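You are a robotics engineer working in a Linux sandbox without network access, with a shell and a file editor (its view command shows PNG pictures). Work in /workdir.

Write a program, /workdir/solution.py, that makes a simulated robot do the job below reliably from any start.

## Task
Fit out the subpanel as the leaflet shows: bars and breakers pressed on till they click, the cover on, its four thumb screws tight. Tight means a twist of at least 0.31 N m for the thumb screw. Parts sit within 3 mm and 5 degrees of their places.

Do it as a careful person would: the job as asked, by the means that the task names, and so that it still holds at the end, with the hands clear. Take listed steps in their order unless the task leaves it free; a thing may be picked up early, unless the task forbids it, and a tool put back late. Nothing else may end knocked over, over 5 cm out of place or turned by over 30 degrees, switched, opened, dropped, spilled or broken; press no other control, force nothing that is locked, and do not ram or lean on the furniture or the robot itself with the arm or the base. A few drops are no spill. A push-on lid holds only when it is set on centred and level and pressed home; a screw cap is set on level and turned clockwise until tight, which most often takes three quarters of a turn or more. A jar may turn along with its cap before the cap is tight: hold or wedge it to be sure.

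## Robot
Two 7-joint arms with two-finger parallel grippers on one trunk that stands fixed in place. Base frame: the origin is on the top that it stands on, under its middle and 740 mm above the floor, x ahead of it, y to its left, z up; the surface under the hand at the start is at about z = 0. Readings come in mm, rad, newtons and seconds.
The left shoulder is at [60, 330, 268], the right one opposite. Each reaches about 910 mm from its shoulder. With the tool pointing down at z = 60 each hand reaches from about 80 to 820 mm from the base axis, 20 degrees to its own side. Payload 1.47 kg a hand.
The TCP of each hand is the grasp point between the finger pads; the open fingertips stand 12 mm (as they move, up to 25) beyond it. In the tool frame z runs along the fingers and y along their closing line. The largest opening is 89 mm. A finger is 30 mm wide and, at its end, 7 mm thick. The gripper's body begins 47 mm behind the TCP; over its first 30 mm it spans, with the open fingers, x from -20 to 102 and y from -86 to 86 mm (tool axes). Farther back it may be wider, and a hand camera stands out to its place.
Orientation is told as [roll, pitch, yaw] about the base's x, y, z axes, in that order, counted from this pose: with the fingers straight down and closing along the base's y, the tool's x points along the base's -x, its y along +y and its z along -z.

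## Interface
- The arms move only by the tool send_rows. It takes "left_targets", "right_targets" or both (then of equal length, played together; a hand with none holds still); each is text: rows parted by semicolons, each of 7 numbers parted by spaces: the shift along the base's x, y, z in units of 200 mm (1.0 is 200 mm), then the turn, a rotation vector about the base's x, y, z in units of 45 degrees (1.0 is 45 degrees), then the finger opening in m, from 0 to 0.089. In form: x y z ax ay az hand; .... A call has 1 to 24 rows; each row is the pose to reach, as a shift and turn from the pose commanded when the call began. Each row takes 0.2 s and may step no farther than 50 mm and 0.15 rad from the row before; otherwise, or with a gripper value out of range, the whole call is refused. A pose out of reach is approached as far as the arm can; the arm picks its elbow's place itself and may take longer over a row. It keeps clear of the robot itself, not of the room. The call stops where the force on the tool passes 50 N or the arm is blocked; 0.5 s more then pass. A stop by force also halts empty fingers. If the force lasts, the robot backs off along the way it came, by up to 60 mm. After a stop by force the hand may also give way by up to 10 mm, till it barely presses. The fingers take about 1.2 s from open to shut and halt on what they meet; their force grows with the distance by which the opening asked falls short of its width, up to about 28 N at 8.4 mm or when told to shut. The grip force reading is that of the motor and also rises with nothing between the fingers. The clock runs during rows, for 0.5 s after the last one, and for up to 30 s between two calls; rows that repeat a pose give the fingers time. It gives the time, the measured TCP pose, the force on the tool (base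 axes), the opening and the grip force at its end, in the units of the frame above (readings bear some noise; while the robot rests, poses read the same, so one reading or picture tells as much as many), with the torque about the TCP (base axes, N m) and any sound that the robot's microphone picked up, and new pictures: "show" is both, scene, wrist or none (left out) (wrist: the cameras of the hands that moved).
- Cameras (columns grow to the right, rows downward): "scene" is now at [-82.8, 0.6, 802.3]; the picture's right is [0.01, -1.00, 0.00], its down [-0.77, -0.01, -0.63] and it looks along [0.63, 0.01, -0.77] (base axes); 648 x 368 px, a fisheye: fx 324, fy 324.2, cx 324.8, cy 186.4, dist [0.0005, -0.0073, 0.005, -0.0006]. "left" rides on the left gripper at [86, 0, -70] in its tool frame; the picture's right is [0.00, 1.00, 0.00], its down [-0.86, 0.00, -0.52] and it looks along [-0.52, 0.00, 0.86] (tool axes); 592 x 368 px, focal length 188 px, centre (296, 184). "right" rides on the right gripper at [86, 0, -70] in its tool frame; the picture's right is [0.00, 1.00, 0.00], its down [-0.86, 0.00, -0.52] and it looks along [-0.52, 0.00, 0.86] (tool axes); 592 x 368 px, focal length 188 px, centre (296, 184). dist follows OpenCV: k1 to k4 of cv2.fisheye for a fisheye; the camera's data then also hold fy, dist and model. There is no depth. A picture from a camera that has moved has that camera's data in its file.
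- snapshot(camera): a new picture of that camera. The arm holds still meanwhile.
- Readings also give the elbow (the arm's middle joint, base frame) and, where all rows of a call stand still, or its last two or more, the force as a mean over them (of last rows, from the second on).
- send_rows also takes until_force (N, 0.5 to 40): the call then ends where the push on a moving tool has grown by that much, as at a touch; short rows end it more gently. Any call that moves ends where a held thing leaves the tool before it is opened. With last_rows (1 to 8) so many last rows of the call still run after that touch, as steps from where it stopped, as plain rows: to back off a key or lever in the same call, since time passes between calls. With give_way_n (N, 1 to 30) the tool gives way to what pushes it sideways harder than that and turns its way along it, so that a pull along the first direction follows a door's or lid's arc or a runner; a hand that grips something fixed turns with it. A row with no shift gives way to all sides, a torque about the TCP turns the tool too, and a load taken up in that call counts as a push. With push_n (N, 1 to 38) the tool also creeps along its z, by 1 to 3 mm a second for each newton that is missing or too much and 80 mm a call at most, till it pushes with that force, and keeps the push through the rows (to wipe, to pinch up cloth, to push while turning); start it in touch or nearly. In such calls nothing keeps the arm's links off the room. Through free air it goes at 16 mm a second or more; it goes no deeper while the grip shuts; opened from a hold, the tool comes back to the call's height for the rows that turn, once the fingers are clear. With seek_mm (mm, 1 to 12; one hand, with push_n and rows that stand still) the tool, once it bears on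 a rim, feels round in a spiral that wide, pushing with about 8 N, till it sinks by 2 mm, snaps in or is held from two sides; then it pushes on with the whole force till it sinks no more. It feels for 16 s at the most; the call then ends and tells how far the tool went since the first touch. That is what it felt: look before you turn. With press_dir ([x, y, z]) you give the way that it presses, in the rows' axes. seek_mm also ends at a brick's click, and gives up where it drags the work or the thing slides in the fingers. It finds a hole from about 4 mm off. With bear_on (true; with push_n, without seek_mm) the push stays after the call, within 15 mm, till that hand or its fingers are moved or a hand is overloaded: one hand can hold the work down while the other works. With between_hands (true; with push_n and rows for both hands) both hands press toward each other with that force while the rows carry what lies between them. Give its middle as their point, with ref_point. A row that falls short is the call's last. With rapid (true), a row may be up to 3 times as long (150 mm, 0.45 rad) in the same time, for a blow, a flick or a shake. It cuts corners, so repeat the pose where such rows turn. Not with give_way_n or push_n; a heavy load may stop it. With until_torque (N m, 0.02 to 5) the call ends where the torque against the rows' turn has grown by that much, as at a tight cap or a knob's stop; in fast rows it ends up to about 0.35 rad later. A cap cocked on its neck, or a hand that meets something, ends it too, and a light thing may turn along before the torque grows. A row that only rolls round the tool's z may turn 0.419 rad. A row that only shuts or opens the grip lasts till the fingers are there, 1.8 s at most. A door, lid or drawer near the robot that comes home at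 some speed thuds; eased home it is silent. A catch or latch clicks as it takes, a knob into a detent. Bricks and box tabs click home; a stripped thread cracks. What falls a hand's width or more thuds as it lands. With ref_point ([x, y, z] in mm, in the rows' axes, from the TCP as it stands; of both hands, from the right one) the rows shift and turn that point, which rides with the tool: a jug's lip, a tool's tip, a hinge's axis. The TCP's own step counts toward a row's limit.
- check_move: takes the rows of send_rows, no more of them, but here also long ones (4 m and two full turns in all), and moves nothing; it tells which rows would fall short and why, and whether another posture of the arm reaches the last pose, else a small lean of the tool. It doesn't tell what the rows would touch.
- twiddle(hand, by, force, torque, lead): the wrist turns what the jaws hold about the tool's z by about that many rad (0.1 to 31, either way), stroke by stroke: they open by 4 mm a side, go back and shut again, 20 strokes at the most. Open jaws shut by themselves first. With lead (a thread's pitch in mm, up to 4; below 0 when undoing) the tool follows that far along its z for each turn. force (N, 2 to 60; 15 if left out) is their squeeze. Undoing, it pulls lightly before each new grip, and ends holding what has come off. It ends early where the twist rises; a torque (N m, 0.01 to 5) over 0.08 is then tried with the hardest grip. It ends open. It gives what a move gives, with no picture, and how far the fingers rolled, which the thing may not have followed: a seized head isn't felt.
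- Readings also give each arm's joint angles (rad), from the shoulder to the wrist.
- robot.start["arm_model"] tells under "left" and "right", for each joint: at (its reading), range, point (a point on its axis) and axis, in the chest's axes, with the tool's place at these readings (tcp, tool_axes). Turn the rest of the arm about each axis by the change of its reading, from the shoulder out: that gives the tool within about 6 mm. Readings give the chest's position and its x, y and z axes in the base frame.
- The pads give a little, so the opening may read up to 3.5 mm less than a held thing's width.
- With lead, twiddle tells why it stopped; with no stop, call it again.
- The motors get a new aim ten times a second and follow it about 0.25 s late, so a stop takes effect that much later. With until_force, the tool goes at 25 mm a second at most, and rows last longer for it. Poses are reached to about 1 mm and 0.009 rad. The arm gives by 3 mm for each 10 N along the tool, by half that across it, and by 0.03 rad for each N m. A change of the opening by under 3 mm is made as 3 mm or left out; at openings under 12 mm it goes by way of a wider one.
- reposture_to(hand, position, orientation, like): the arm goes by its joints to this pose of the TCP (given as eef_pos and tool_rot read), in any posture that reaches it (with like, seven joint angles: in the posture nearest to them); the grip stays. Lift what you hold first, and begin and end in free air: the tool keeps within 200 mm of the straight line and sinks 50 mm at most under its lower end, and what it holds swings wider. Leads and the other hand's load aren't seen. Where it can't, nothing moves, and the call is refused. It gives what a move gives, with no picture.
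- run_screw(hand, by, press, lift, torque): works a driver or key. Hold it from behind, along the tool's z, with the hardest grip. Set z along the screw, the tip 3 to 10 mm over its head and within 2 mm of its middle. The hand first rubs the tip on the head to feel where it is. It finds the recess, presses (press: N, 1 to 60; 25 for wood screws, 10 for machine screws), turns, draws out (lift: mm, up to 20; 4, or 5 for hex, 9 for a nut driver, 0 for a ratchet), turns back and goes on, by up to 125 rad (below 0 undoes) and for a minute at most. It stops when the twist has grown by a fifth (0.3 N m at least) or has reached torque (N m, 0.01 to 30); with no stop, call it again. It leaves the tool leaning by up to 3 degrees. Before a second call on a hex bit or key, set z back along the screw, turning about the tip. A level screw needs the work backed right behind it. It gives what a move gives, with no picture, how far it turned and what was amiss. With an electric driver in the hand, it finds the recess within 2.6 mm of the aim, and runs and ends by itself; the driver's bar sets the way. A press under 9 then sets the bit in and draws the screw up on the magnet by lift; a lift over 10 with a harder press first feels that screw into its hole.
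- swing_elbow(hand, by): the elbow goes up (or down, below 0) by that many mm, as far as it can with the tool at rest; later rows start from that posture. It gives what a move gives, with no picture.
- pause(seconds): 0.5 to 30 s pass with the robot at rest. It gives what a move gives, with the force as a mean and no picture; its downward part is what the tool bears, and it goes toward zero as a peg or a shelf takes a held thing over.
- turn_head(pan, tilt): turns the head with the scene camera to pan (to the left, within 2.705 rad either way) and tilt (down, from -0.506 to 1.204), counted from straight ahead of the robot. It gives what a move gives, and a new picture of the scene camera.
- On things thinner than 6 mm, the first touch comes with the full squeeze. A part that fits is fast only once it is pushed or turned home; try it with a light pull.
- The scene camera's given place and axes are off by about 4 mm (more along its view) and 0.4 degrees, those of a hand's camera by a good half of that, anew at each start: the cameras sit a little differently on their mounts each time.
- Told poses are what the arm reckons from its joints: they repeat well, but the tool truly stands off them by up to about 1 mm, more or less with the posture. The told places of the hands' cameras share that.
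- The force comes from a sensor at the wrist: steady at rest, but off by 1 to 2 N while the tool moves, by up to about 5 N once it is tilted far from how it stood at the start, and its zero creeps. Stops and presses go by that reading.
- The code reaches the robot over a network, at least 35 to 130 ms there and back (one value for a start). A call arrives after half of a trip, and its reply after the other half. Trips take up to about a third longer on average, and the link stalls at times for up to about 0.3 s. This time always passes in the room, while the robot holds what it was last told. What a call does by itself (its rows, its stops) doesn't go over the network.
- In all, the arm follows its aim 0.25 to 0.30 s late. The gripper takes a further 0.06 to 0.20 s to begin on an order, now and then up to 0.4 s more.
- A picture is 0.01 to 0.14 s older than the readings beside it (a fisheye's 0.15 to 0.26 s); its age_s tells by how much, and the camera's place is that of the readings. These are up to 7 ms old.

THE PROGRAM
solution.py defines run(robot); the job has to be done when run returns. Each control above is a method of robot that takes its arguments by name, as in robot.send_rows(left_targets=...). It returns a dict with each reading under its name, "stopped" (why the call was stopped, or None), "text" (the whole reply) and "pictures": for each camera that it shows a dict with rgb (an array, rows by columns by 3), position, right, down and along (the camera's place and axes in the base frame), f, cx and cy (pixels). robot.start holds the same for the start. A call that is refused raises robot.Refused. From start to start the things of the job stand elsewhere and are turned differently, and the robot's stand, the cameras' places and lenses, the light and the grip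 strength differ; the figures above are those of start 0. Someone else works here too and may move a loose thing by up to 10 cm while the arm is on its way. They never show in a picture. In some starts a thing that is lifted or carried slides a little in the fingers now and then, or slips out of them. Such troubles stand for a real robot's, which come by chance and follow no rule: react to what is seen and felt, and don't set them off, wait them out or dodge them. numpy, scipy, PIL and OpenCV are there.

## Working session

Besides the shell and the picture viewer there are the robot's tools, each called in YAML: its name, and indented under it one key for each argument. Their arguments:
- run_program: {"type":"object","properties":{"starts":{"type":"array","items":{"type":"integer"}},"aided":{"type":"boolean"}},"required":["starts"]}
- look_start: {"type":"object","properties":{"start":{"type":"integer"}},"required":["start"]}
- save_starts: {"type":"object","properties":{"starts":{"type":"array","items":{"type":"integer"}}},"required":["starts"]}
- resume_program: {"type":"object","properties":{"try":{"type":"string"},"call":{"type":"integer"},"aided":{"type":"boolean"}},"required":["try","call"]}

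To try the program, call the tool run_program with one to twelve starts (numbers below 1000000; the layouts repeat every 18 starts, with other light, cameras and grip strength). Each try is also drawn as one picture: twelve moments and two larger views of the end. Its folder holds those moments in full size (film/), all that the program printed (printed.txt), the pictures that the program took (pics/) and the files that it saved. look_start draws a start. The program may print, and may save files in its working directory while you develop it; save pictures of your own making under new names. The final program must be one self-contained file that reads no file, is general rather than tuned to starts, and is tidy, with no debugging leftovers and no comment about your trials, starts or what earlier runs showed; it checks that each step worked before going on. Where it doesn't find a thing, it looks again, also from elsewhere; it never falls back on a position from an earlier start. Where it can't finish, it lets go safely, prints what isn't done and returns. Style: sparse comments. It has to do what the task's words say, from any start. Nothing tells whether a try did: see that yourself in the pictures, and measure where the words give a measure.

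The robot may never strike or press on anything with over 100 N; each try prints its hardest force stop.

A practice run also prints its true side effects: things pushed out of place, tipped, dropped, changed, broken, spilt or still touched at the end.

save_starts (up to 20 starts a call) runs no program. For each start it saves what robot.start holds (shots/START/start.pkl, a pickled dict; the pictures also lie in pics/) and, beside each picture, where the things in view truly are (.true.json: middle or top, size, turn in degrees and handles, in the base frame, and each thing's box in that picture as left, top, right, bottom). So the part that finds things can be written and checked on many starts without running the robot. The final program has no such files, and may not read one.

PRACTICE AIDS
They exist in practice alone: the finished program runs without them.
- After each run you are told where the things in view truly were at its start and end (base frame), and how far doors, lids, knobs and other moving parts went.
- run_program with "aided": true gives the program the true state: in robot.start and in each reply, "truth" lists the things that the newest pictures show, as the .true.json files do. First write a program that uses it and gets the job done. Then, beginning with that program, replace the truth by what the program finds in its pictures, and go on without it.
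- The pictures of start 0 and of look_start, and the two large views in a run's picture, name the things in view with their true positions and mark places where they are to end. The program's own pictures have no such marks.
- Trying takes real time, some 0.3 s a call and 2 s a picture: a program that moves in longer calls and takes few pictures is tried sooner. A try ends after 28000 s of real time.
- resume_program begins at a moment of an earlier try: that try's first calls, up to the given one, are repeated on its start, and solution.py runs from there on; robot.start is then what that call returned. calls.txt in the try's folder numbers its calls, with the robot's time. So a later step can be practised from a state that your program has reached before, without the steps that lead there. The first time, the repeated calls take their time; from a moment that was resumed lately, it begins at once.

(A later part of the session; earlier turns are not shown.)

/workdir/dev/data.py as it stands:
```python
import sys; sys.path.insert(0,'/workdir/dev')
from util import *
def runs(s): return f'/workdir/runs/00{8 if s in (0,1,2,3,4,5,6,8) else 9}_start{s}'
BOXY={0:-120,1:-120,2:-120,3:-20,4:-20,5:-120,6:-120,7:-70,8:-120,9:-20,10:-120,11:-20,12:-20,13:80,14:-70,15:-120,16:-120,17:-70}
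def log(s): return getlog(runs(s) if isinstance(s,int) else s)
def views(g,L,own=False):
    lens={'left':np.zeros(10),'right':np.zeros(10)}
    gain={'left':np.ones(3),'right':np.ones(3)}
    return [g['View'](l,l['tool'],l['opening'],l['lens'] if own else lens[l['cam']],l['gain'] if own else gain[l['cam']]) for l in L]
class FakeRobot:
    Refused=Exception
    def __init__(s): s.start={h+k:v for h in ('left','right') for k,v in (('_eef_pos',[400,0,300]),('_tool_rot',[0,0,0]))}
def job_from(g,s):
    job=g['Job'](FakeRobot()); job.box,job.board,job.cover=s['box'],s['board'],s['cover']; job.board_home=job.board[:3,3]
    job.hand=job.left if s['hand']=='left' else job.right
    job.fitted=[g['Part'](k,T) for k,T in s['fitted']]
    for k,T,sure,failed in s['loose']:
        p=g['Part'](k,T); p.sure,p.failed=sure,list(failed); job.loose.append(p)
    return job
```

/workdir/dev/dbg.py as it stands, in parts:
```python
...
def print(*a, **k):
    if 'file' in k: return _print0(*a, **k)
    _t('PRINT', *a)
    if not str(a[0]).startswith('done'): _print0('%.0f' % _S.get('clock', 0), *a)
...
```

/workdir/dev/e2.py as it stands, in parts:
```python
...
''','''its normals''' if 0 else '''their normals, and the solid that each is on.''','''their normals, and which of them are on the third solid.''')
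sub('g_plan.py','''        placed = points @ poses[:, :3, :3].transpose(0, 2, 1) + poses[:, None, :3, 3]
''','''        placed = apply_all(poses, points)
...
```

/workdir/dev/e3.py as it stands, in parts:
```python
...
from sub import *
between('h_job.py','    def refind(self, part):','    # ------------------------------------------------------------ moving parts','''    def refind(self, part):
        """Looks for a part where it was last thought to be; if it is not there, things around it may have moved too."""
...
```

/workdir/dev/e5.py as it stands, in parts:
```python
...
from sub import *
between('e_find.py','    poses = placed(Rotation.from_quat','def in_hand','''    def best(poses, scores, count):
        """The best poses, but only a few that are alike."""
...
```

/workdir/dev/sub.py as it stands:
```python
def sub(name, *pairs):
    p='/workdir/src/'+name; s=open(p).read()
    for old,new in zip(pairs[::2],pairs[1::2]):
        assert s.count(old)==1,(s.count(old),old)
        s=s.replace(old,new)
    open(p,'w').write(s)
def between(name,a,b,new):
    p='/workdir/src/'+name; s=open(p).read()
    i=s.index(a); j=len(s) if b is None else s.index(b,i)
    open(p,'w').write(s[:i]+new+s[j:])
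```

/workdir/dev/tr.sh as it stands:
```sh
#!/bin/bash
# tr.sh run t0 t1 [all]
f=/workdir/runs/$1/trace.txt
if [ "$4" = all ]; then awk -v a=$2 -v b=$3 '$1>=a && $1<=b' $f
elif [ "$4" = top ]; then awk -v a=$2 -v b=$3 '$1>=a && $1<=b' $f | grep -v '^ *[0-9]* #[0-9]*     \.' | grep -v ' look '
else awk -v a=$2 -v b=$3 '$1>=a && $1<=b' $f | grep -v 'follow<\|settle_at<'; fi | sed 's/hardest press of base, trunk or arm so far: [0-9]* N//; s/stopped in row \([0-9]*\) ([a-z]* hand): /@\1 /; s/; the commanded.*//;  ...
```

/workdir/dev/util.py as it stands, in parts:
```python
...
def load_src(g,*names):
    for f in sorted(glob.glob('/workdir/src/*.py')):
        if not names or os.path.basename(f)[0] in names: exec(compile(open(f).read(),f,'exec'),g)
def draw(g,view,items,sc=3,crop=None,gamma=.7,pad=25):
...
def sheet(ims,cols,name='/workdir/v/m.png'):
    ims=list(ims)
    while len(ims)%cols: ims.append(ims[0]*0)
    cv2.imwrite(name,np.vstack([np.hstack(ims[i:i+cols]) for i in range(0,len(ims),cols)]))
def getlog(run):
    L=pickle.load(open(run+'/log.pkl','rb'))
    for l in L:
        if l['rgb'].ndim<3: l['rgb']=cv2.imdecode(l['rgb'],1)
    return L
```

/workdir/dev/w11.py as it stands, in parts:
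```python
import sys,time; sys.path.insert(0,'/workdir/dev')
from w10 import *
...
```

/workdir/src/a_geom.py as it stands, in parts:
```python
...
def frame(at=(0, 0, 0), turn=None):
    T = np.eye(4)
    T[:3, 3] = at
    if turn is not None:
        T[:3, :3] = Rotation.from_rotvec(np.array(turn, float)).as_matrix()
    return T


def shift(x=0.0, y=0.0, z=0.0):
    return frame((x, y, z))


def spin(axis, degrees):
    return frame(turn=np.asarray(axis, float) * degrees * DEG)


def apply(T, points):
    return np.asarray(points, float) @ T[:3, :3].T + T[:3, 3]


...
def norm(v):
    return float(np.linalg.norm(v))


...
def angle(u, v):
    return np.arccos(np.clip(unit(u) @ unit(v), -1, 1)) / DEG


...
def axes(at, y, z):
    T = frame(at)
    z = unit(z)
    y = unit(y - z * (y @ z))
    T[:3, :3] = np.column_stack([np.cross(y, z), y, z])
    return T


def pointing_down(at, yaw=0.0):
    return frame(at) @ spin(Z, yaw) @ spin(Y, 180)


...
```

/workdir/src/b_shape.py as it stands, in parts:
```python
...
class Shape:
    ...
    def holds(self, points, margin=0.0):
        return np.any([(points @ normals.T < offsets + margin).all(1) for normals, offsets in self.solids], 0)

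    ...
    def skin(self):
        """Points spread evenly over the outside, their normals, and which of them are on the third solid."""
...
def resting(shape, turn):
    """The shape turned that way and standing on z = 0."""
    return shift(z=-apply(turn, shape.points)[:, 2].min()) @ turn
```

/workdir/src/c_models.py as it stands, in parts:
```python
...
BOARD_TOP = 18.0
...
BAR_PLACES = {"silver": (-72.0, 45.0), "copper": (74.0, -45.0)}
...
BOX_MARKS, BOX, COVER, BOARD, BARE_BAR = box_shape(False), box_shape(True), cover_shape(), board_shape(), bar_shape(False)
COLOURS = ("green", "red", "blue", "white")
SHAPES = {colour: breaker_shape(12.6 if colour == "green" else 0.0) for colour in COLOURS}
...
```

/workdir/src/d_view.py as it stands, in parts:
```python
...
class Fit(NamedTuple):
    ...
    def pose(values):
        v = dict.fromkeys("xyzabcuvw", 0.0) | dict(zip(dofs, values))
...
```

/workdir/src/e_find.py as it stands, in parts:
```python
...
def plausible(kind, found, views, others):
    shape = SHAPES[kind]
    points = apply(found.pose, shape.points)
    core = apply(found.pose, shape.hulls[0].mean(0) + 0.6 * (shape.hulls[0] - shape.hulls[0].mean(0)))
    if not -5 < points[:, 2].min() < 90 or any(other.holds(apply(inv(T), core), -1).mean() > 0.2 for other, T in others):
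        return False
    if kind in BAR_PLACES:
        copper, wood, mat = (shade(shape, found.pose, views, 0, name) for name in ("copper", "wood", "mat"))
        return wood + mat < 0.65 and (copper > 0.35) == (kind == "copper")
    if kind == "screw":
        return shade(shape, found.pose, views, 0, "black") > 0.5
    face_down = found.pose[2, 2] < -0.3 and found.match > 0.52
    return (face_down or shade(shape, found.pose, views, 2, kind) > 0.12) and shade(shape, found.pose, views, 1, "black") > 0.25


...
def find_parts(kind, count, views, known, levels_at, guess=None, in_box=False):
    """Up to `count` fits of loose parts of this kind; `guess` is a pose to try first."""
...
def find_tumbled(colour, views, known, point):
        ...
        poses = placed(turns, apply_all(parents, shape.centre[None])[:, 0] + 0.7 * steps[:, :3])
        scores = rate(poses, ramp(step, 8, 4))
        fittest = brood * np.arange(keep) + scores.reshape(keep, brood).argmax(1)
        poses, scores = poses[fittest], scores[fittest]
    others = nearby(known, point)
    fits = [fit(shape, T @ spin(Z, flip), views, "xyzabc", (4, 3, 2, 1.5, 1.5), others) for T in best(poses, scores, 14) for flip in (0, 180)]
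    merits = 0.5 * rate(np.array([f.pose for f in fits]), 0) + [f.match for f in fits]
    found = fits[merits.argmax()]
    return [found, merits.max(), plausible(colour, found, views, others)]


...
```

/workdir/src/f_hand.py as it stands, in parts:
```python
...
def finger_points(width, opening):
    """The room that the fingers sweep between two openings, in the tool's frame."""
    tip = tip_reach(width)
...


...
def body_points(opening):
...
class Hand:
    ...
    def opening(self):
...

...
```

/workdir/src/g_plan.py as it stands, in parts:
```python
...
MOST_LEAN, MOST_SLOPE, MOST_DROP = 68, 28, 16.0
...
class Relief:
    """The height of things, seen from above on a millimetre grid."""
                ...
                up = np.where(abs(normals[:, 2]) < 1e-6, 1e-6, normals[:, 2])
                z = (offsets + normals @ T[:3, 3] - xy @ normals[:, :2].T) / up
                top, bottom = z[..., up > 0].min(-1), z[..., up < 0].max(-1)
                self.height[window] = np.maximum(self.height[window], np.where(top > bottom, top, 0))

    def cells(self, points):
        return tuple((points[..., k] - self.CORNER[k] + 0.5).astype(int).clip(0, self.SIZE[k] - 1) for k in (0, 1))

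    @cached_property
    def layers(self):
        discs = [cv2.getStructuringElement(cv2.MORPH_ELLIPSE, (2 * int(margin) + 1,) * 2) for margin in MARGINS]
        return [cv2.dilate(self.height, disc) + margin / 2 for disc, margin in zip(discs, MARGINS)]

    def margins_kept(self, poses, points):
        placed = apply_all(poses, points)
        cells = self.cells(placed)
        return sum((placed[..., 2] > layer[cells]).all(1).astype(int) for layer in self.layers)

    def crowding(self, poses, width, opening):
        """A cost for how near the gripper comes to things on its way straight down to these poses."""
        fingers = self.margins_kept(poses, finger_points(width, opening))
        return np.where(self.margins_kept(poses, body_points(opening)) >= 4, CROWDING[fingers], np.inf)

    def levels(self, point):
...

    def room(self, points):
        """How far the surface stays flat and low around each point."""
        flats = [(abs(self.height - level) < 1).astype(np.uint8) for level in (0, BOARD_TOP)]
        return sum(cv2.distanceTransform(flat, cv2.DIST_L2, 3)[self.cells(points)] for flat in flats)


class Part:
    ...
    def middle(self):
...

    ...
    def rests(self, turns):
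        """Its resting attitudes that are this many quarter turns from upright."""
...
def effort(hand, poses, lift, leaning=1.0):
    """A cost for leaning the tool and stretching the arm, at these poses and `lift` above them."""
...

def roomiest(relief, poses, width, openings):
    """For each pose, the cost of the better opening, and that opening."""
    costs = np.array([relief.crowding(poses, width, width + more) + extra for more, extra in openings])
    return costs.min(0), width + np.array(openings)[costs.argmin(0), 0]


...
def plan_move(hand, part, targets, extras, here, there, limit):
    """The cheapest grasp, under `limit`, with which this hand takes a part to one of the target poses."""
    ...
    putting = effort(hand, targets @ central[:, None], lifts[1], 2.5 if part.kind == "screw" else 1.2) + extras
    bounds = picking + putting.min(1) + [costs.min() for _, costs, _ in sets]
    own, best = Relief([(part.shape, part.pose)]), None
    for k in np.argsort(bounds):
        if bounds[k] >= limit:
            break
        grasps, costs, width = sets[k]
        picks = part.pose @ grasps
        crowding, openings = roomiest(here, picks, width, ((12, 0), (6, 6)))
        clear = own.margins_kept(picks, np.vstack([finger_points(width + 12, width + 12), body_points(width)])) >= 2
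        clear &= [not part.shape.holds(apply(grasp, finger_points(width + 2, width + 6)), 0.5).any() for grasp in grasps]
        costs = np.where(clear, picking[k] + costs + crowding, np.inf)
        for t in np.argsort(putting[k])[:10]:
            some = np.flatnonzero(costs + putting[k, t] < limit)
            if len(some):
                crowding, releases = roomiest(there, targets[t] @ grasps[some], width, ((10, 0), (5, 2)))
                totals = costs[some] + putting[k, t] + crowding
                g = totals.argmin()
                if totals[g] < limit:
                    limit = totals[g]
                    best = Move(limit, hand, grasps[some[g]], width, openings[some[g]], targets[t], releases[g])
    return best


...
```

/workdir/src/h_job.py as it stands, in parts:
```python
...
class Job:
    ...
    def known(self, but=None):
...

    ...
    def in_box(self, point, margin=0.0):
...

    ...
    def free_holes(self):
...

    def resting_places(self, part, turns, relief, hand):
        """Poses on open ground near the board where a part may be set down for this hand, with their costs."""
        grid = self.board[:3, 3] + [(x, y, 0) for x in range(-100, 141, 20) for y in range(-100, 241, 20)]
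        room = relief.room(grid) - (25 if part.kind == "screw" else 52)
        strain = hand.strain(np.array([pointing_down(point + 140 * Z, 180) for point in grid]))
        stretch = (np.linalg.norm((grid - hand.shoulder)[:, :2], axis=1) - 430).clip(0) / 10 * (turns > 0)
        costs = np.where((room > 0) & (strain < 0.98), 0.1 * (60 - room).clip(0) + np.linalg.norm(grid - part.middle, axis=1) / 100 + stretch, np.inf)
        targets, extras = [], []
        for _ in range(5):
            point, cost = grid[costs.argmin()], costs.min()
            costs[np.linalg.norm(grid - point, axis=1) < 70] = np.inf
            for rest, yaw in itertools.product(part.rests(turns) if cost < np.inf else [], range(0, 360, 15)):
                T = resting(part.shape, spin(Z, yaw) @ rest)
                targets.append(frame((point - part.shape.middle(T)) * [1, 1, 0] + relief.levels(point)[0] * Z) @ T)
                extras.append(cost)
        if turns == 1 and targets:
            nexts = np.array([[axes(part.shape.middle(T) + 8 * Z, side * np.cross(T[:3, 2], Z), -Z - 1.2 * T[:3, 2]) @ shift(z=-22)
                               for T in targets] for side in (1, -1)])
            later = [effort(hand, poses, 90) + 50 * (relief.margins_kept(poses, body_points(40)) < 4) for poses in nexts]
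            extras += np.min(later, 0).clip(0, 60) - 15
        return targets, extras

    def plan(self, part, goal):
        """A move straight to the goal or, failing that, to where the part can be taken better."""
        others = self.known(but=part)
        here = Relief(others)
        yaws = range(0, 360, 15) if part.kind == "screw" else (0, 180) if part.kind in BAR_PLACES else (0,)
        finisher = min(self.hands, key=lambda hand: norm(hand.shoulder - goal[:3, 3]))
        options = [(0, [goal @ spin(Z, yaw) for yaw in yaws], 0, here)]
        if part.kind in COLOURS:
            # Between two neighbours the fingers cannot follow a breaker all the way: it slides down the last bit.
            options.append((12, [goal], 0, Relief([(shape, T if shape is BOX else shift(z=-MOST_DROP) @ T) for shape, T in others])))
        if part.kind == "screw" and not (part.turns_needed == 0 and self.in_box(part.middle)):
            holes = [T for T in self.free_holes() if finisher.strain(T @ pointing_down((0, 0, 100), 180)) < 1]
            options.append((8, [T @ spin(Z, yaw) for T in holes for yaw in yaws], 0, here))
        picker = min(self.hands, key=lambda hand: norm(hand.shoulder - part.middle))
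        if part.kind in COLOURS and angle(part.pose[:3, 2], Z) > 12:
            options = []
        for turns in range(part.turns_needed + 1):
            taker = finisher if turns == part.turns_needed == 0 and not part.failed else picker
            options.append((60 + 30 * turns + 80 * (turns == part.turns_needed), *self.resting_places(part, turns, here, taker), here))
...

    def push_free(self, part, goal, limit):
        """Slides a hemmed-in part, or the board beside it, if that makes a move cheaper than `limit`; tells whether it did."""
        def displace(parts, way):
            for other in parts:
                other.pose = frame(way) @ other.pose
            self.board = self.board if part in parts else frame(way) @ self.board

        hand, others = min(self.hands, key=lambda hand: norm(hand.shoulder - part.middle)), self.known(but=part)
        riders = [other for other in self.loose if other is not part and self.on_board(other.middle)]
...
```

```bash
cd /workdir && cat > dev/e6.py <<'EOF'
import sys; sys.path.insert(0,'/workdir/dev')
from sub import *
sub('e_find.py','''    return [found, merits.max(), plausible(colour, found, views, others)]''',
'''    return [found] if merits.max() > 0.48 and plausible(colour, found, views, others) else []''',
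'found.pose[2, 2] < -0.3 and found.match > 0.52','found.pose[2, 2] < -0.3 and found.match > 0.48')
sub('g_plan.py','''def roomiest(relief, poses, width, openings):
    """For each pose, the cost of the better opening, and that opening."""
    costs = np.array([relief.crowding(poses, width, width + more) + extra for more, extra in openings])
    return costs.min(0), width + np.array(openings)[costs.argmin(0), 0]
''','''def roomiest(relief, poses, width, openings):
    """For each pose, the cost of the best opening, and that opening; `openings` maps extra widths to their own costs."""
    costs = np.array([relief.crowding(poses, width, width + more) + extra for more, extra in openings.items()])
    return costs.min(0), width + np.array(list(openings))[costs.argmin(0)]
''','''        crowding, openings = roomiest(here, picks, width, ((12, 0), (6, 6)))
        clear = own.margins_kept(picks, np.vstack([finger_points(width + 12, width + 12), body_points(width)])) >= 2
        clear &= [not part.shape.holds(apply(grasp, finger_points(width + 2, width + 6)), 0.5).any() for grasp in grasps]
        costs = np.where(clear, picking[k] + costs + crowding, np.inf)
''','''        usual, wide = (np.where(own.margins_kept(picks, np.vstack([finger_points(gap, gap), body_points(width)])) >= 2, 0, np.inf)
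                       for gap in (width + 12, min(width + 32, 88)))
        crowding, openings = roomiest(here, picks, width, {12: usual, 6: usual + 6, min(32, 88 - width): wide + 30})
        clear = [not part.shape.holds(apply(grasp, finger_points(width + 2, width + 6)), 0.5).any() for grasp in grasps]
        costs = np.where(clear, picking[k] + costs + crowding, np.inf)
''','''width, ((10, 0), (5, 2)))''','''width, {10: 0, 5: 2})''',
'''    def room(self, points):''','''    def room(self, points):''')
between('h_job.py','    def resting_places(self','    def push_free(self','''    def resting_places(self, part, turns, relief, hand):
        """Poses on open ground near the board or the box where a part may be set down for this hand, with their costs."""
        grid = np.vstack([self.board[:3, 3] + [(x, y, 0) for x in range(-100, 141, 20) for y in range(-100, 241, 20)],
                          self.box[:3, 3] + [(150, y, 0) for y in range(-80, 161, 20)]])
        room = relief.room(grid) - (25 if part.kind == "screw" else 52)
        strain = hand.strain(np.array([pointing_down(point + 140 * Z, 180) for point in grid]))
        stretch = (np.linalg.norm((grid - hand.shoulder)[:, :2], axis=1) - 430).clip(0) / 10 * (turns > 0)
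        costs = 0.1 * (60 - room).clip(0) + 3 * (-room).clip(0) + np.linalg.norm(grid - part.middle, axis=1) / 100 + stretch
        costs[(room < (0 if part.kind == "screw" else -24)) | (strain > 0.98)] = np.inf
        targets, extras = [], []
        for _ in range(5):
            point, cost = grid[costs.argmin()], costs.min()
            costs[np.linalg.norm(grid - point, axis=1) < 70] = np.inf
            level = float(relief.height[relief.cells(point)])
            for rest, yaw in itertools.product(part.rests(turns) if cost < np.inf else [], range(0, 360, 15)):
                T = resting(part.shape, spin(Z, yaw) @ rest)
                T = frame((point - part.shape.middle(T)) * [1, 1, 0] + level * Z) @ T
                if relief.room(apply(T, part.shape.skin[0])).min() > 4:
                    targets.append(T)
                    extras.append(cost)
        if turns == 1 and targets:
            nexts = np.array([[axes(part.shape.middle(T) + 8 * Z, side * np.cross(T[:3, 2], Z), -Z - 1.2 * T[:3, 2]) @ shift(z=-22)
                               for T in targets] for side in (1, -1)])
            later = [effort(hand, poses, 90) + 50 * (relief.margins_kept(poses, body_points(40)) < 4) for poses in nexts]
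            extras += np.min(later, 0).clip(0, 60) - 15
        return targets, extras

    def plan(self, part, goal):
        """A move straight to the goal or, failing that, to where the part can be taken better."""
        others = self.known(but=part)
        here = Relief(others)
        yaws = range(0, 360, 15) if part.kind == "screw" else (0, 180) if part.kind in BAR_PLACES else (0,)
        finisher = min(self.hands, key=lambda hand: norm(hand.shoulder - goal[:3, 3]))
        options = []
        if part.kind not in COLOURS or angle(part.pose[:3, 2], Z) < 12:
            options.append((0, [goal @ spin(Z, yaw) for yaw in yaws], 0, here))
        if part.kind in COLOURS and options:
            # Between two neighbours the fingers cannot follow a breaker all the way: it slides down the last bit.
            options.append((12, [goal], 0, Relief([(shape, T if shape is BOX else shift(z=-MOST_DROP) @ T) for shape, T in others])))
        if part.kind == "screw" and not (part.turns_needed == 0 and self.in_box(part.middle)):
            holes = [T for T in self.free_holes() if finisher.strain(T @ pointing_down((0, 0, 100), 180)) < 1]
            options.append((8, [T @ spin(Z, yaw) for T in holes for yaw in yaws], 0, here))
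        for turns, hand in itertools.product(range(part.turns_needed + 1), self.hands):
            taker = finisher if turns == part.turns_needed == 0 and not part.failed else self.left
            cost = 60 + 30 * turns + 80 * (turns == part.turns_needed) + 60 * (hand is not taker)
            options.append((cost, *self.resting_places(part, turns, here, hand), here))
        best = None
        for (cost, targets, extras, relief), hand in itertools.product(options, self.hands):
            extras = np.add(extras, cost + 4 * (hand is not self.hand))
            best = plan_move(hand, part, np.array(targets), extras, here, relief, best.cost if best else np.inf) or best
        return best

''')
sub('g_plan.py','''    def room(self, points):
        """How far the surface stays flat and low around each point."""
        flats = [(abs(self.height - level) < 1).astype(np.uint8) for level in (0, BOARD_TOP)]
        return sum(cv2.distanceTransform(flat, cv2.DIST_L2, 3)[self.cells(points)] for flat in flats)
''','''    @cached_property
    def flats(self):
        return sum(cv2.distanceTransform((abs(self.height - level) < 1).astype(np.uint8), cv2.DIST_L2, 3) for level in (0, BOARD_TOP))

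    def room(self, points):
        """How far the surface stays flat and low around each point."""
        return self.flats[self.cells(points)]
''')
EOF
python3 dev/e6.py; python3 dev/w11.py | sed 's/{.*}//'
```

```text
white [ 521. -118.   33.]  132 1s
green [553. -14.  68.]  130 1s
green [555. -35.  49.]  173 1s
white [549. -46.  43.]  218 2s
white [494.  60.  48.]  176 2s
silver [536. 124.  10.]  None 1s
copper [588.  80.  10.]  None 7s
copper [696. -27.   6.]  365 1s
```

```bash
cd /workdir && grep -h -B6 'DROP \(copper\|silver\|screw\)' runs/028_start10[01579]/trace.txt | grep 'DROP\|PLAN' | cut -c1-100; for s in 106 107; do grep -B4 'PRINT.*slipped' runs/028_start$s/trace.txt | grep 'left the tool\|op 0' | sed 's/ J \[.*//; s/  */ /g' | cut -c1-150; done;  grep -B4 'PRINT cover.*slipped' runs/028_start108/trace.txt | sed 's/ J \[.*//; s/  */ /g' | cut -c1-190
```

```text
 190 #107 DROP copper travel [622.3 -50.9 131.1]
  89 #55 DROP silver travel [497.3  75.4 136.1]
 319 #191 DROP copper travel [622.4  90.  135.8]
  91 #56 DROP silver travel [618.9 157.9 137.8]
 246 #145 DROP copper travel [595.7 -82.6 138. ]
 136 #77 DROP silver travel [450.  493.8 136.4]
2614 #1000 DROP screw travel [587.9  95.4 146.1]
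 134 #85 DROP copper travel [643.6  17.9 135.5]
5149 #1531 . l ease_to<lift<bring_nearer [523.3 146.2 98.6] ln [-0. -0.] yaw -92 F [-0.5 0.4 -1.5] T [-20. -40. 20.] op 30.8 stopped in row 10 (left h
 88 #51 . l rise<lift<bring_nearer [675.6 323.2 155.1] ln [21. 4.] yaw -133 F [-0.2 0. -0.2] T [ 10. -30. -20.] op 0.0 stopped in row 8 (left hand): t
 217 #121 . l rise<bring_nearer [650.2 185.2 106.8] ln [-0. -0.] yaw -92 F [-0.1 -0.3 -0.3] T [ 50. -10. 0.] op 0.0 stopped in row 5 (left hand): the 
1045 #522 . l rise<lift<bring_nearer [516.8 315.8 168.4] ln [-0. -0.] yaw -92 F [-0.3 0.3 -0.9] T [-50. -50. -10.] op 30.0 stopped in row 7 (left hand
2244 #847 . r ease_to<lift<pick_cover<install_cover [ 553.4 -428.9 50.9] ln [0. 0.] yaw 174 F [-0.5 -0.3 -3.6] T [200. 0. -10.] op 10.1 stopped in row 6 (right hand): TOUCH; the commanded po
2245 #848 . r lift<pick_cover<install_cover [ 553.5 -428.9 51.1] ln [0. 0.] yaw 174 F [-0.5 -0.5 -3.8] op 10.1
2248 #849 . r ease_to<lift<pick_cover<install_cover [ 553. -429.6 63.2] ln [-0. -0.] yaw 174 F [ 0. -0.3 -5.2] op 10.1
2249 #850 . r rise<lift<pick_cover<install_cover [ 552.7 -430.1 110.7] ln [-0. -0.] yaw 174 F [-0.2 -0.3 -0.7] T [ 50. -10. 10.] op 0.0 stopped in row 5 (right hand): the held thing left the
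2249 #850 PRINT cover: it slipped out of the fingers; trying again
```

```bash
cd /workdir && dev/tr.sh 028_start104 52 330 top | grep -v 'fit track\|LET GO\|found' | cut -c1-170 | head -24; dev/tr.sh 028_start106 51 500 top | grep 'PLAN\|PUSH\|PRINT\|DROP' | cut -c1-170 | head -24
```

```text
 52 #37 SURVEY cpu 7 board [512.6 255.1 0 ] tilt 0 yaw 0.2
 52 #37 green [403.1 342.8 17.7] tilt 0 yaw 0.1
 52 #37 red [517.9 147.1 17.7] tilt 0 yaw 0.6
 52 #37 red [402.7 147.1 17.7] tilt 0 yaw 0.2
 52 #37 red [518 255.4 17.7] tilt 0 yaw 0.1
 52 #37 blue [517.9 309.2 17.7] tilt 0 yaw 0.0
 52 #37 blue [402.8 273.2 17.7] tilt 0 yaw -0.0
 52 #37 blue [517.9 201 17.7] tilt 0 yaw 0.0
 52 #37 white [402.9 210.2 17.7] tilt 0 yaw -0.2
 52 #37 white [517.8 363.1 17.7] tilt 0 yaw 0.1
 52 #37 screw [602.8 225.5 6.7] tilt 0 yaw 0.1
 52 #37 screw [602.8 285.1 6.7] tilt 0 yaw 0.7
 52 #37 screw [602.6 165.4 6.7] tilt 0 yaw -1.5
 52 #37 screw [599.2 396.3 0 ] tilt 0 yaw 0.6
 52 #37 copper [641.8 265.3 17.7] tilt 0 yaw 8.0
 52 #37 silver [714.3 373.4 10.6] tilt 98 yaw 141.9
 52 #37 PRINT done: finding the box and the parts
 52 #37 INSTALL silver [-72 45 29.6]
 65 #41 INSPECT silver [708.6 373.8 9.9] -> [702.7 374.4 5.9] tilt 90 yaw -169.4 cpu 1
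 65 #41 PLAN silver [702.7 374.4 5.9] tilt 90 yaw -169.4 -> [617.6 492.2 45.8] tilt 90 yaw 60.0 left cost 355 w 12 op 24 rel 22 g [-25.2 -34.7 5.8] leans 30 60 cpu 0.6
 65 #41 PUSH silver
 65 #41 PLAN silver [705.2 404.3 5.9] tilt 90 yaw -169.4 -> [617.6 492.2 45.8] tilt 90 yaw 60.0 left cost 353 w 12 op 24 rel 22 g [-25.2 -34.7 5.8] leans 30 60 cpu 0.6
 65 #41 PLAN silver [700.2 344.5 5.9] tilt 90 yaw -169.4 -> [617.6 492.2 45.8] tilt 90 yaw 60.0 left cost 367 w 12 op 18 rel 22 g [-25.2 -34.7 5.8] leans 30 60 cpu 0.7
 65 #41 PLAN silver [683.3 397.3 5.9] tilt 90 yaw -169.4 -> [618.4 495.1 45.8] tilt 90 yaw 90.0 left cost 210 w 12 op 24 rel 22 g [-25.2 -0.7 5.8] leans 30 60 cpu 0.6
 51 #39 PRINT done: finding the box and the parts
 75 #47 PLAN none silver [708 186.3 5.9] tilt 90 yaw 13.0 cpu 1.1
 75 #47 PUSH silver
 75 #47 PLAN silver [708 186.3 5.9] tilt 90 yaw 13.0 -> [403.8 397.4 45.8] tilt 90 yaw 105.0 left cost 331 w 12 op 18 rel 22 g [25.1 31.4 5.8] leans 22 68 cpu 0.6
 134 #71 PLAN none silver [696.9 185.8 5 ] tilt 80 yaw 1.5 cpu 1.4
 134 #71 PUSH silver
 134 #71 PLAN none silver [695.2 215.7 5 ] tilt 80 yaw 1.5 cpu 1.4
 134 #71 PLAN none silver [698.6 155.8 5 ] tilt 80 yaw 1.5 cpu 1.4
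 134 #71 PLAN none silver [694 235.7 5 ] tilt 80 yaw 1.5 cpu 1.5
 134 #71 PLAN none silver [699.8 135.9 5 ] tilt 80 yaw 1.5 cpu 1.3
 134 #71 PLAN none silver [692.3 265.7 5 ] tilt 80 yaw 1.5 cpu 1.4
 134 #71 PLAN none silver [701.5 105.9 5 ] tilt 80 yaw 1.5 cpu 1.2
 134 #71 PLAN none silver [690 305.6 5 ] tilt 80 yaw 1.5 cpu 1.3
 134 #71 PRINT silver: there is no room to grasp it; trying again
 156 #75 PLAN none silver [708.6 185.2 7.5] tilt 98 yaw -160.5 cpu 1.3
 156 #75 PUSH silver
 156 #75 PLAN none silver [706.7 215.2 7.5] tilt 98 yaw -160.5 cpu 1.3
 156 #75 PLAN silver [710.6 155.3 7.5] tilt 98 yaw -160.5 -> [459.9 433.5 5.9] tilt 90 yaw -75.0 left cost 268 w 12 op 18 rel 22 g [23.6 -9 5.8] leans 9 7 cpu 1.1
 156 #75 PLAN none silver [705.4 235.1 7.5] tilt 98 yaw -160.5 cpu 1.6
 156 #75 PLAN silver [711.8 135.3 7.5] tilt 98 yaw -160.5 -> [624.2 439.1 45.8] tilt 90 yaw -90.0 left cost 248 w 12 op 18 rel 22 g [25.1 14.4 5.8] leans 22 68 cpu 1.0
 156 #75 PLAN none silver [703.5 265.1 7.5] tilt 98 yaw -160.5 cpu 1.5
 156 #75 PLAN silver [700.9 305 7.5] tilt 98 yaw -160.5 -> [481.3 434.1 5.9] tilt 90 yaw -60.0 left cost 231 w 12 op 24 rel 22 g [22.2 42 5.8] leans 8 0 cpu 1.3
 203 #91 PLAN silver [701 305.9 5.9] tilt 90 yaw 179.5 -> [472.8 437.6 5.9] tilt 90 yaw -165.0 left cost 290 w 12 op 24 rel 22 g [23.6 43 5.8] leans 7 7 cpu 0.8
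 203 #91 PUSH silver
```

```bash
cd /workdir && dev/tr.sh 028_start106 75 500 | grep -v 'look\|swing\|PLAN none\|found\|^ *[0-9]* #[0-9]* \(red\|green\|blue\|white\|screw\) ' | sed 's/ J \[.*//; s/<bring_nearer//' | awk '!($3=="PLAN" && p=="PLAN"){print l} {l=$0; p=$3}' | cut -c1-150 | head -70
```

```text
 75 #47 INSPECT silver [702.5 186.7 5.9] -> [708 186.3 5.9] tilt 90 yaw 13.0 cpu 2
 75 #47 PUSH silver
 75 #47 PLAN silver [708 186.3 5.9] tilt 90 yaw 13.0 -> [403.8 397.4 45.8] tilt 90 yaw 105.0 left cost 331 w 12 op 18 rel 22 g [25.1 31.4 5.8] leans 2
 86 #49  l grip<travel<push_free [714.2 278.5 128.2] ln [0 0] yaw -93 F [-0.1 0.3 0.1] op 0.0
 89 #50  l ease_to<travel<push_free [713.9 277.9 73.4] ln [0 0] yaw -93 F [-0.2 0.3 0 ] op 0.0
 94 #51  l ease_to<push_free [713.9 277.9 33.3] ln [0 0] yaw -93 F [-0.1 0.2 0.6] op 0.0
 97 #52  l push_free [692.2 279.8 36.4] ln [ 0 -1] yaw -93 F [7.1 1.3 1.2] op 0.0
 98 #53  l push_free [692.6 278.9 35.3] ln [0 0] yaw -92 F [2 0.7 2.2] op 0.0
 99 #54  l rise<travel<view_from<survey [691.4 279.7 126.4] ln [0 0] yaw -92 F [-0.3 0.1 -0.3] op 0.0
 104 #56  l grip<travel<view_from<survey [449.5 199 200.2] ln [ 0 0] yaw 180 F [0 0.2 0 ] op 88.7
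 110 #63 SURVEY cpu 8 board [518.4 199.1 0 ] tilt 0 yaw -0.9
 110 #63 silver [708 186.3 5.9] tilt 90 yaw 13.0
 110 #63 copper [646 62.4 14.9] tilt 20 yaw 0.8
 134 #71 INSPECT silver [702.2 186 5.9] -> [696.9 185.8 5 ] tilt 80 yaw 1.5 cpu 3
 134 #71 PUSH silver
 134 #71 PRINT silver: there is no room to grasp it; trying again
 134 #71 LET GO
 156 #75 INSPECT silver [702.6 186.1 6 ] -> [708.6 185.2 7.5] tilt 98 yaw -160.5 cpu 1
 156 #75 PUSH silver
 156 #75 PLAN silver [700.9 305 7.5] tilt 98 yaw -160.5 -> [481.3 434.1 5.9] tilt 90 yaw -60.0 left cost 231 w 12 op 24 rel 22 g [22.2 42 5.8] leans 8
 171 #77  l grip<travel<push_free [705.4 118.7 133.1] ln [ 1 -11] yaw -86 F [-0.2 0.6 -0.5] op 0.0
 174 #78  l ease_to<travel<push_free [705.3 118.6 70.5] ln [ 1 -11] yaw -86 F [0 0.4 0 ] op 0.0
 179 #79  l ease_to<push_free [705.5 119 31.1] ln [ 1 -11] yaw -86 F [0.1 0.6 0 ] op 0.0
 184 #80  l push_free [697.6 243.4 30.8] ln [ 1 -11] yaw -86 F [ 0 0.5 -0.3] op 0.0
 185 #81  l push_free [697.2 240.9 31 ] ln [ 1 -11] yaw -86 F [-0.1 0.7 -0.3] op 0.0
 187 #82  l rise<travel<view_from<close_views [697.3 240.5 133.2] ln [ 1 -11] yaw -86 F [-0.4 0.1 -0.1] op 0.0
 190 #84  l grip<travel<view_from<close_views [695 304.7 130.1] ln [0 0] yaw -90 F [-0.3 0 -0.1] op 88.7
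 203 #91 INSPECT silver [695.2 304.6 6.7] -> [701 305.9 5.9] tilt 90 yaw 179.5 cpu 2
 203 #91 PLAN silver [701 305.9 5.9] tilt 90 yaw 179.5 -> [472.8 437.6 5.9] tilt 90 yaw -165.0 left cost 290 w 12 op 24 rel 22 g [23.6 43 5.8] leans 7
 203 #91 PUSH silver
 203 #91 PLAN silver [693.3 425.6 5.9] tilt 90 yaw 179.5 -> [642.5 443.2 45.8] tilt 90 yaw 135.0 left cost 333 w 12 op 24 rel 22 g [ 25.1 -31.4 5.8] l
 220 #93  l grip<travel<push_free [699.5 240 133.5] ln [ 1 -11] yaw 94 F [-0.3 0.3 0 ] op 0.0
 223 #94  l ease_to<travel<push_free [699.5 240.2 69.1] ln [ 1 -11] yaw 94 F [-0.3 0.7 -0.3] op 0.0
 228 #95  l ease_to<push_free [699.9 240.1 30.1] ln [ 1 -11] yaw 94 F [-0.2 0.3 -0.1] op 0.0
 231 #96  l push_free [697.2 275 30.4] ln [ 1 -11] yaw 94 F [-0.1 0.5 -0.3] op 0.0
 232 #97  l push_free [697.5 272.2 30.3] ln [ 1 -11] yaw 94 F [ 0.2 0.8 -0.4] op 0.0
 234 #98  l rise<travel<view_from<close_views [697.1 271.8 133.1] ln [ 1 -11] yaw 94 F [-0.3 0.3 -0.2] op 0.0
 237 #100  l grip<travel<view_from<close_views [692.9 335.3 129.6] ln [ 0 0] yaw 90 F [0.1 0.5 0.1] op 88.7
 248 #107 INSPECT silver [693.3 335.4 5.9] -> [698.2 336.4 5.9] tilt 90 yaw 16.2 cpu 6
 248 #107 PLAN silver [698.2 336.4 5.9] tilt 90 yaw 16.2 -> [476.9 444.7 5.9] tilt 90 yaw 105.0 left cost 231 w 12 op 24 rel 22 g [23.6 9 5.8] leans 7
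 259 #109  l grip<travel<pick [691.6 344.7 130.2] ln [7 0] yaw 93 F [-0.4 0.6 0 ] op 24.0
 262 #110  l ease_to<travel<pick [692.1 344.8 74.5] ln [7 0] yaw 94 F [-0.6 0.5 0.4] op 24.0
 262 #111 fit pick d [ 0.1 -0.8 0 ] turn [ 0 0 0.1] m 0.56
 268 #113  l ease_to<pick [691.8 344.8 29.9] ln [7 0] yaw 94 F [-0.2 0.6 0.4] op 24.0
 269 #114  l grip<pick [691.8 344.8 30 ] ln [7 0] yaw 93 F [0 0.6 0.6] op 12.1
 272 #115  l ease_to<lift [691.9 344.4 43.7] ln [7 0] yaw 93 F [-0.3 0.2 -0.8] op 12.1
 274 #116  l rise<lift [691.8 344.3 133.4] ln [7 0] yaw 94 F [-0.3 0.6 -1.1] op 12.1
 281 #118  l ease_to<travel<put [468.8 436.5 60 ] ln [-2 7] yaw -165 F [ 0 0 -0.6] op 12.1
 281 #119 in_hand d [ 0.1 0 -2.2] turn [0 10 0] m 0.53
 284 #121  l ease_to<feel_in<put [472.9 437.7 38.9] ln [-5 17] yaw -165 F [-0.2 -0.3 0.7] T [ 50 -70 20] op 12.1 @6 TOUCH
 286 #122  l ease_to<put [472.4 437.6 59.4] ln [-5 17] yaw -165 F [-0.3 -0.1 -0.4] op 12.1
 286 #123 in_hand d [ 0.1 0 -2.2] turn [0 9.9 0 ] m 0.58
 290 #125  l ease_to<feel_in<put [473.4 437.8 38.5] ln [-5 17] yaw -165 F [-0.4 -0.2 1.3] T [ 30 -90 20] op 12.1 @6 TOUCH
 292 #126  l ease_to<put [472.5 437.6 59.5] ln [-5 17] yaw -165 F [ 0.1 -0.1 -0.8] op 12.1
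 293 #127  l rise<travel [472 437.9 143.8] ln [-5 17] yaw -165 F [-0.4 -0.1 -0.7] op 12.1
 300 #129  l ease_to<travel [691.9 345.3 50 ] ln [8 1] yaw 94 F [-0.7 0.5 -0.6] op 12.1
 301 #130  l ease_to<feel_in [692.4 345.3 38 ] ln [8 1] yaw 94 F [-0.6 0.5 -0.9] op 12.1
 304 #131  l ease_to<arrived<feel_in [692.5 344.6 30 ] ln [8 1] yaw 94 F [-0.4 0.7 2.4] op 12.1
 305 #132  l grip<release [691.9 345 28.4] ln [8 1] yaw 94 F [-0.1 0.5 0.2] op 24.0
 305 #132 PRINT silver: it does not go into its place; trying again
 305 #132 LET GO
 306 #133  l rise<let_go [691.7 344.7 129.8] ln [8 1] yaw 94 F [-0.7 0.3 -0.2] op 24.0
 309 #135  l grip<travel<view_from<close_views [693.1 335.2 129.7] ln [0 0] yaw 90 F [ 0.3 0.4 -0.3] op 88.7
 320 #142 INSPECT silver [692.6 335.2 5.9] -> [696.9 336.2 5.9] tilt 90 yaw 1.8 cpu 6
 320 #142 PLAN silver [696.9 336.2 5.9] tilt 90 yaw 1.8 -> [484.2 439.1 5.9] tilt 90 yaw 0.0 left cost 229 w 12 op 24 rel 22 g [22.2 12 5.8] leans 0 0
 328 #144  l grip<travel<pick [690.3 347.5 128.2] ln [0 0] yaw -86 F [ 0 0.5 -0.5] op 24.0
 332 #145  l ease_to<travel<pick [690.2 347.8 73.6] ln [0 0] yaw -86 F [ 0.1 0.4 -0.1] op 24.0
 332 #146 fit pick d [0.6 1.3 0 ] turn [0 0 -0.2] m 0.70
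 338 #148  l ease_to<pick [690.8 349 27.7] ln [0 0] yaw -87 F [-0.1 0.4 -0.1] op 24.0
```

```bash
cd /workdir && cat > dev/w12.py <<'EOF'
import sys; sys.path.insert(0,'/workdir/dev')
from data import *
load_src(globals())
run=sys.argv[1]; L=getlog('runs/'+run); S=pickle.load(open('runs/%s/states.pkl'%run,'rb')); ims=[]
for t in eval(sys.argv[2]):
    s=[s for s in S if s['what']=='inspect' and s['look']<len(L) and L[s['look']]['clock']<=t][-1]
    ls=[l for l in L[s['look']:s['look']+4] if 'inspect' in l['tag']]; V=views(globals(),ls,True)
    known=[(BOX,s['box']),(BOARD,s['board'])]+[(COVER,s['cover'])]*(s['cover'] is not None)+[(SHAPES[k],T) for k,T in s['fitted']]+[(SHAPES[p[0]],p[1]) for p in s['loose']]
    r=find_parts(s['kind'],1,V,known,Relief(known).levels,s['guess'],len(sys.argv)>3); sh=SHAPES[s['kind']]
    print(t,len(V),[('%.2f'%f.match,sh.middle(f.pose),f.pose[:3,2],f.pose[:3,1]) for f in r])
    T=r[0].pose if r else frame(s['point'])
    ims+=[draw(globals(),v,[(sh,T)],2,(180,130)) for v in V]+[np.zeros((260,360,3),np.uint8)]*(4-len(V))
sheet(ims,4)
EOF
python3 dev/w12.py 028_start106 "[75,134,156]"
```

```text
75 4 [('0.63', array([702.19, 185.97,   5.9 ]), array([-1.  , -0.06,  0.  ]), array([-0.06,  1.  , -0.  ]))]
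134 4 [('0.60', array([702.6 , 186.12,   5.99]), array([0.98, 0.06, 0.18]), array([-0.06,  1.  , -0.01]))]
156 4 []
```

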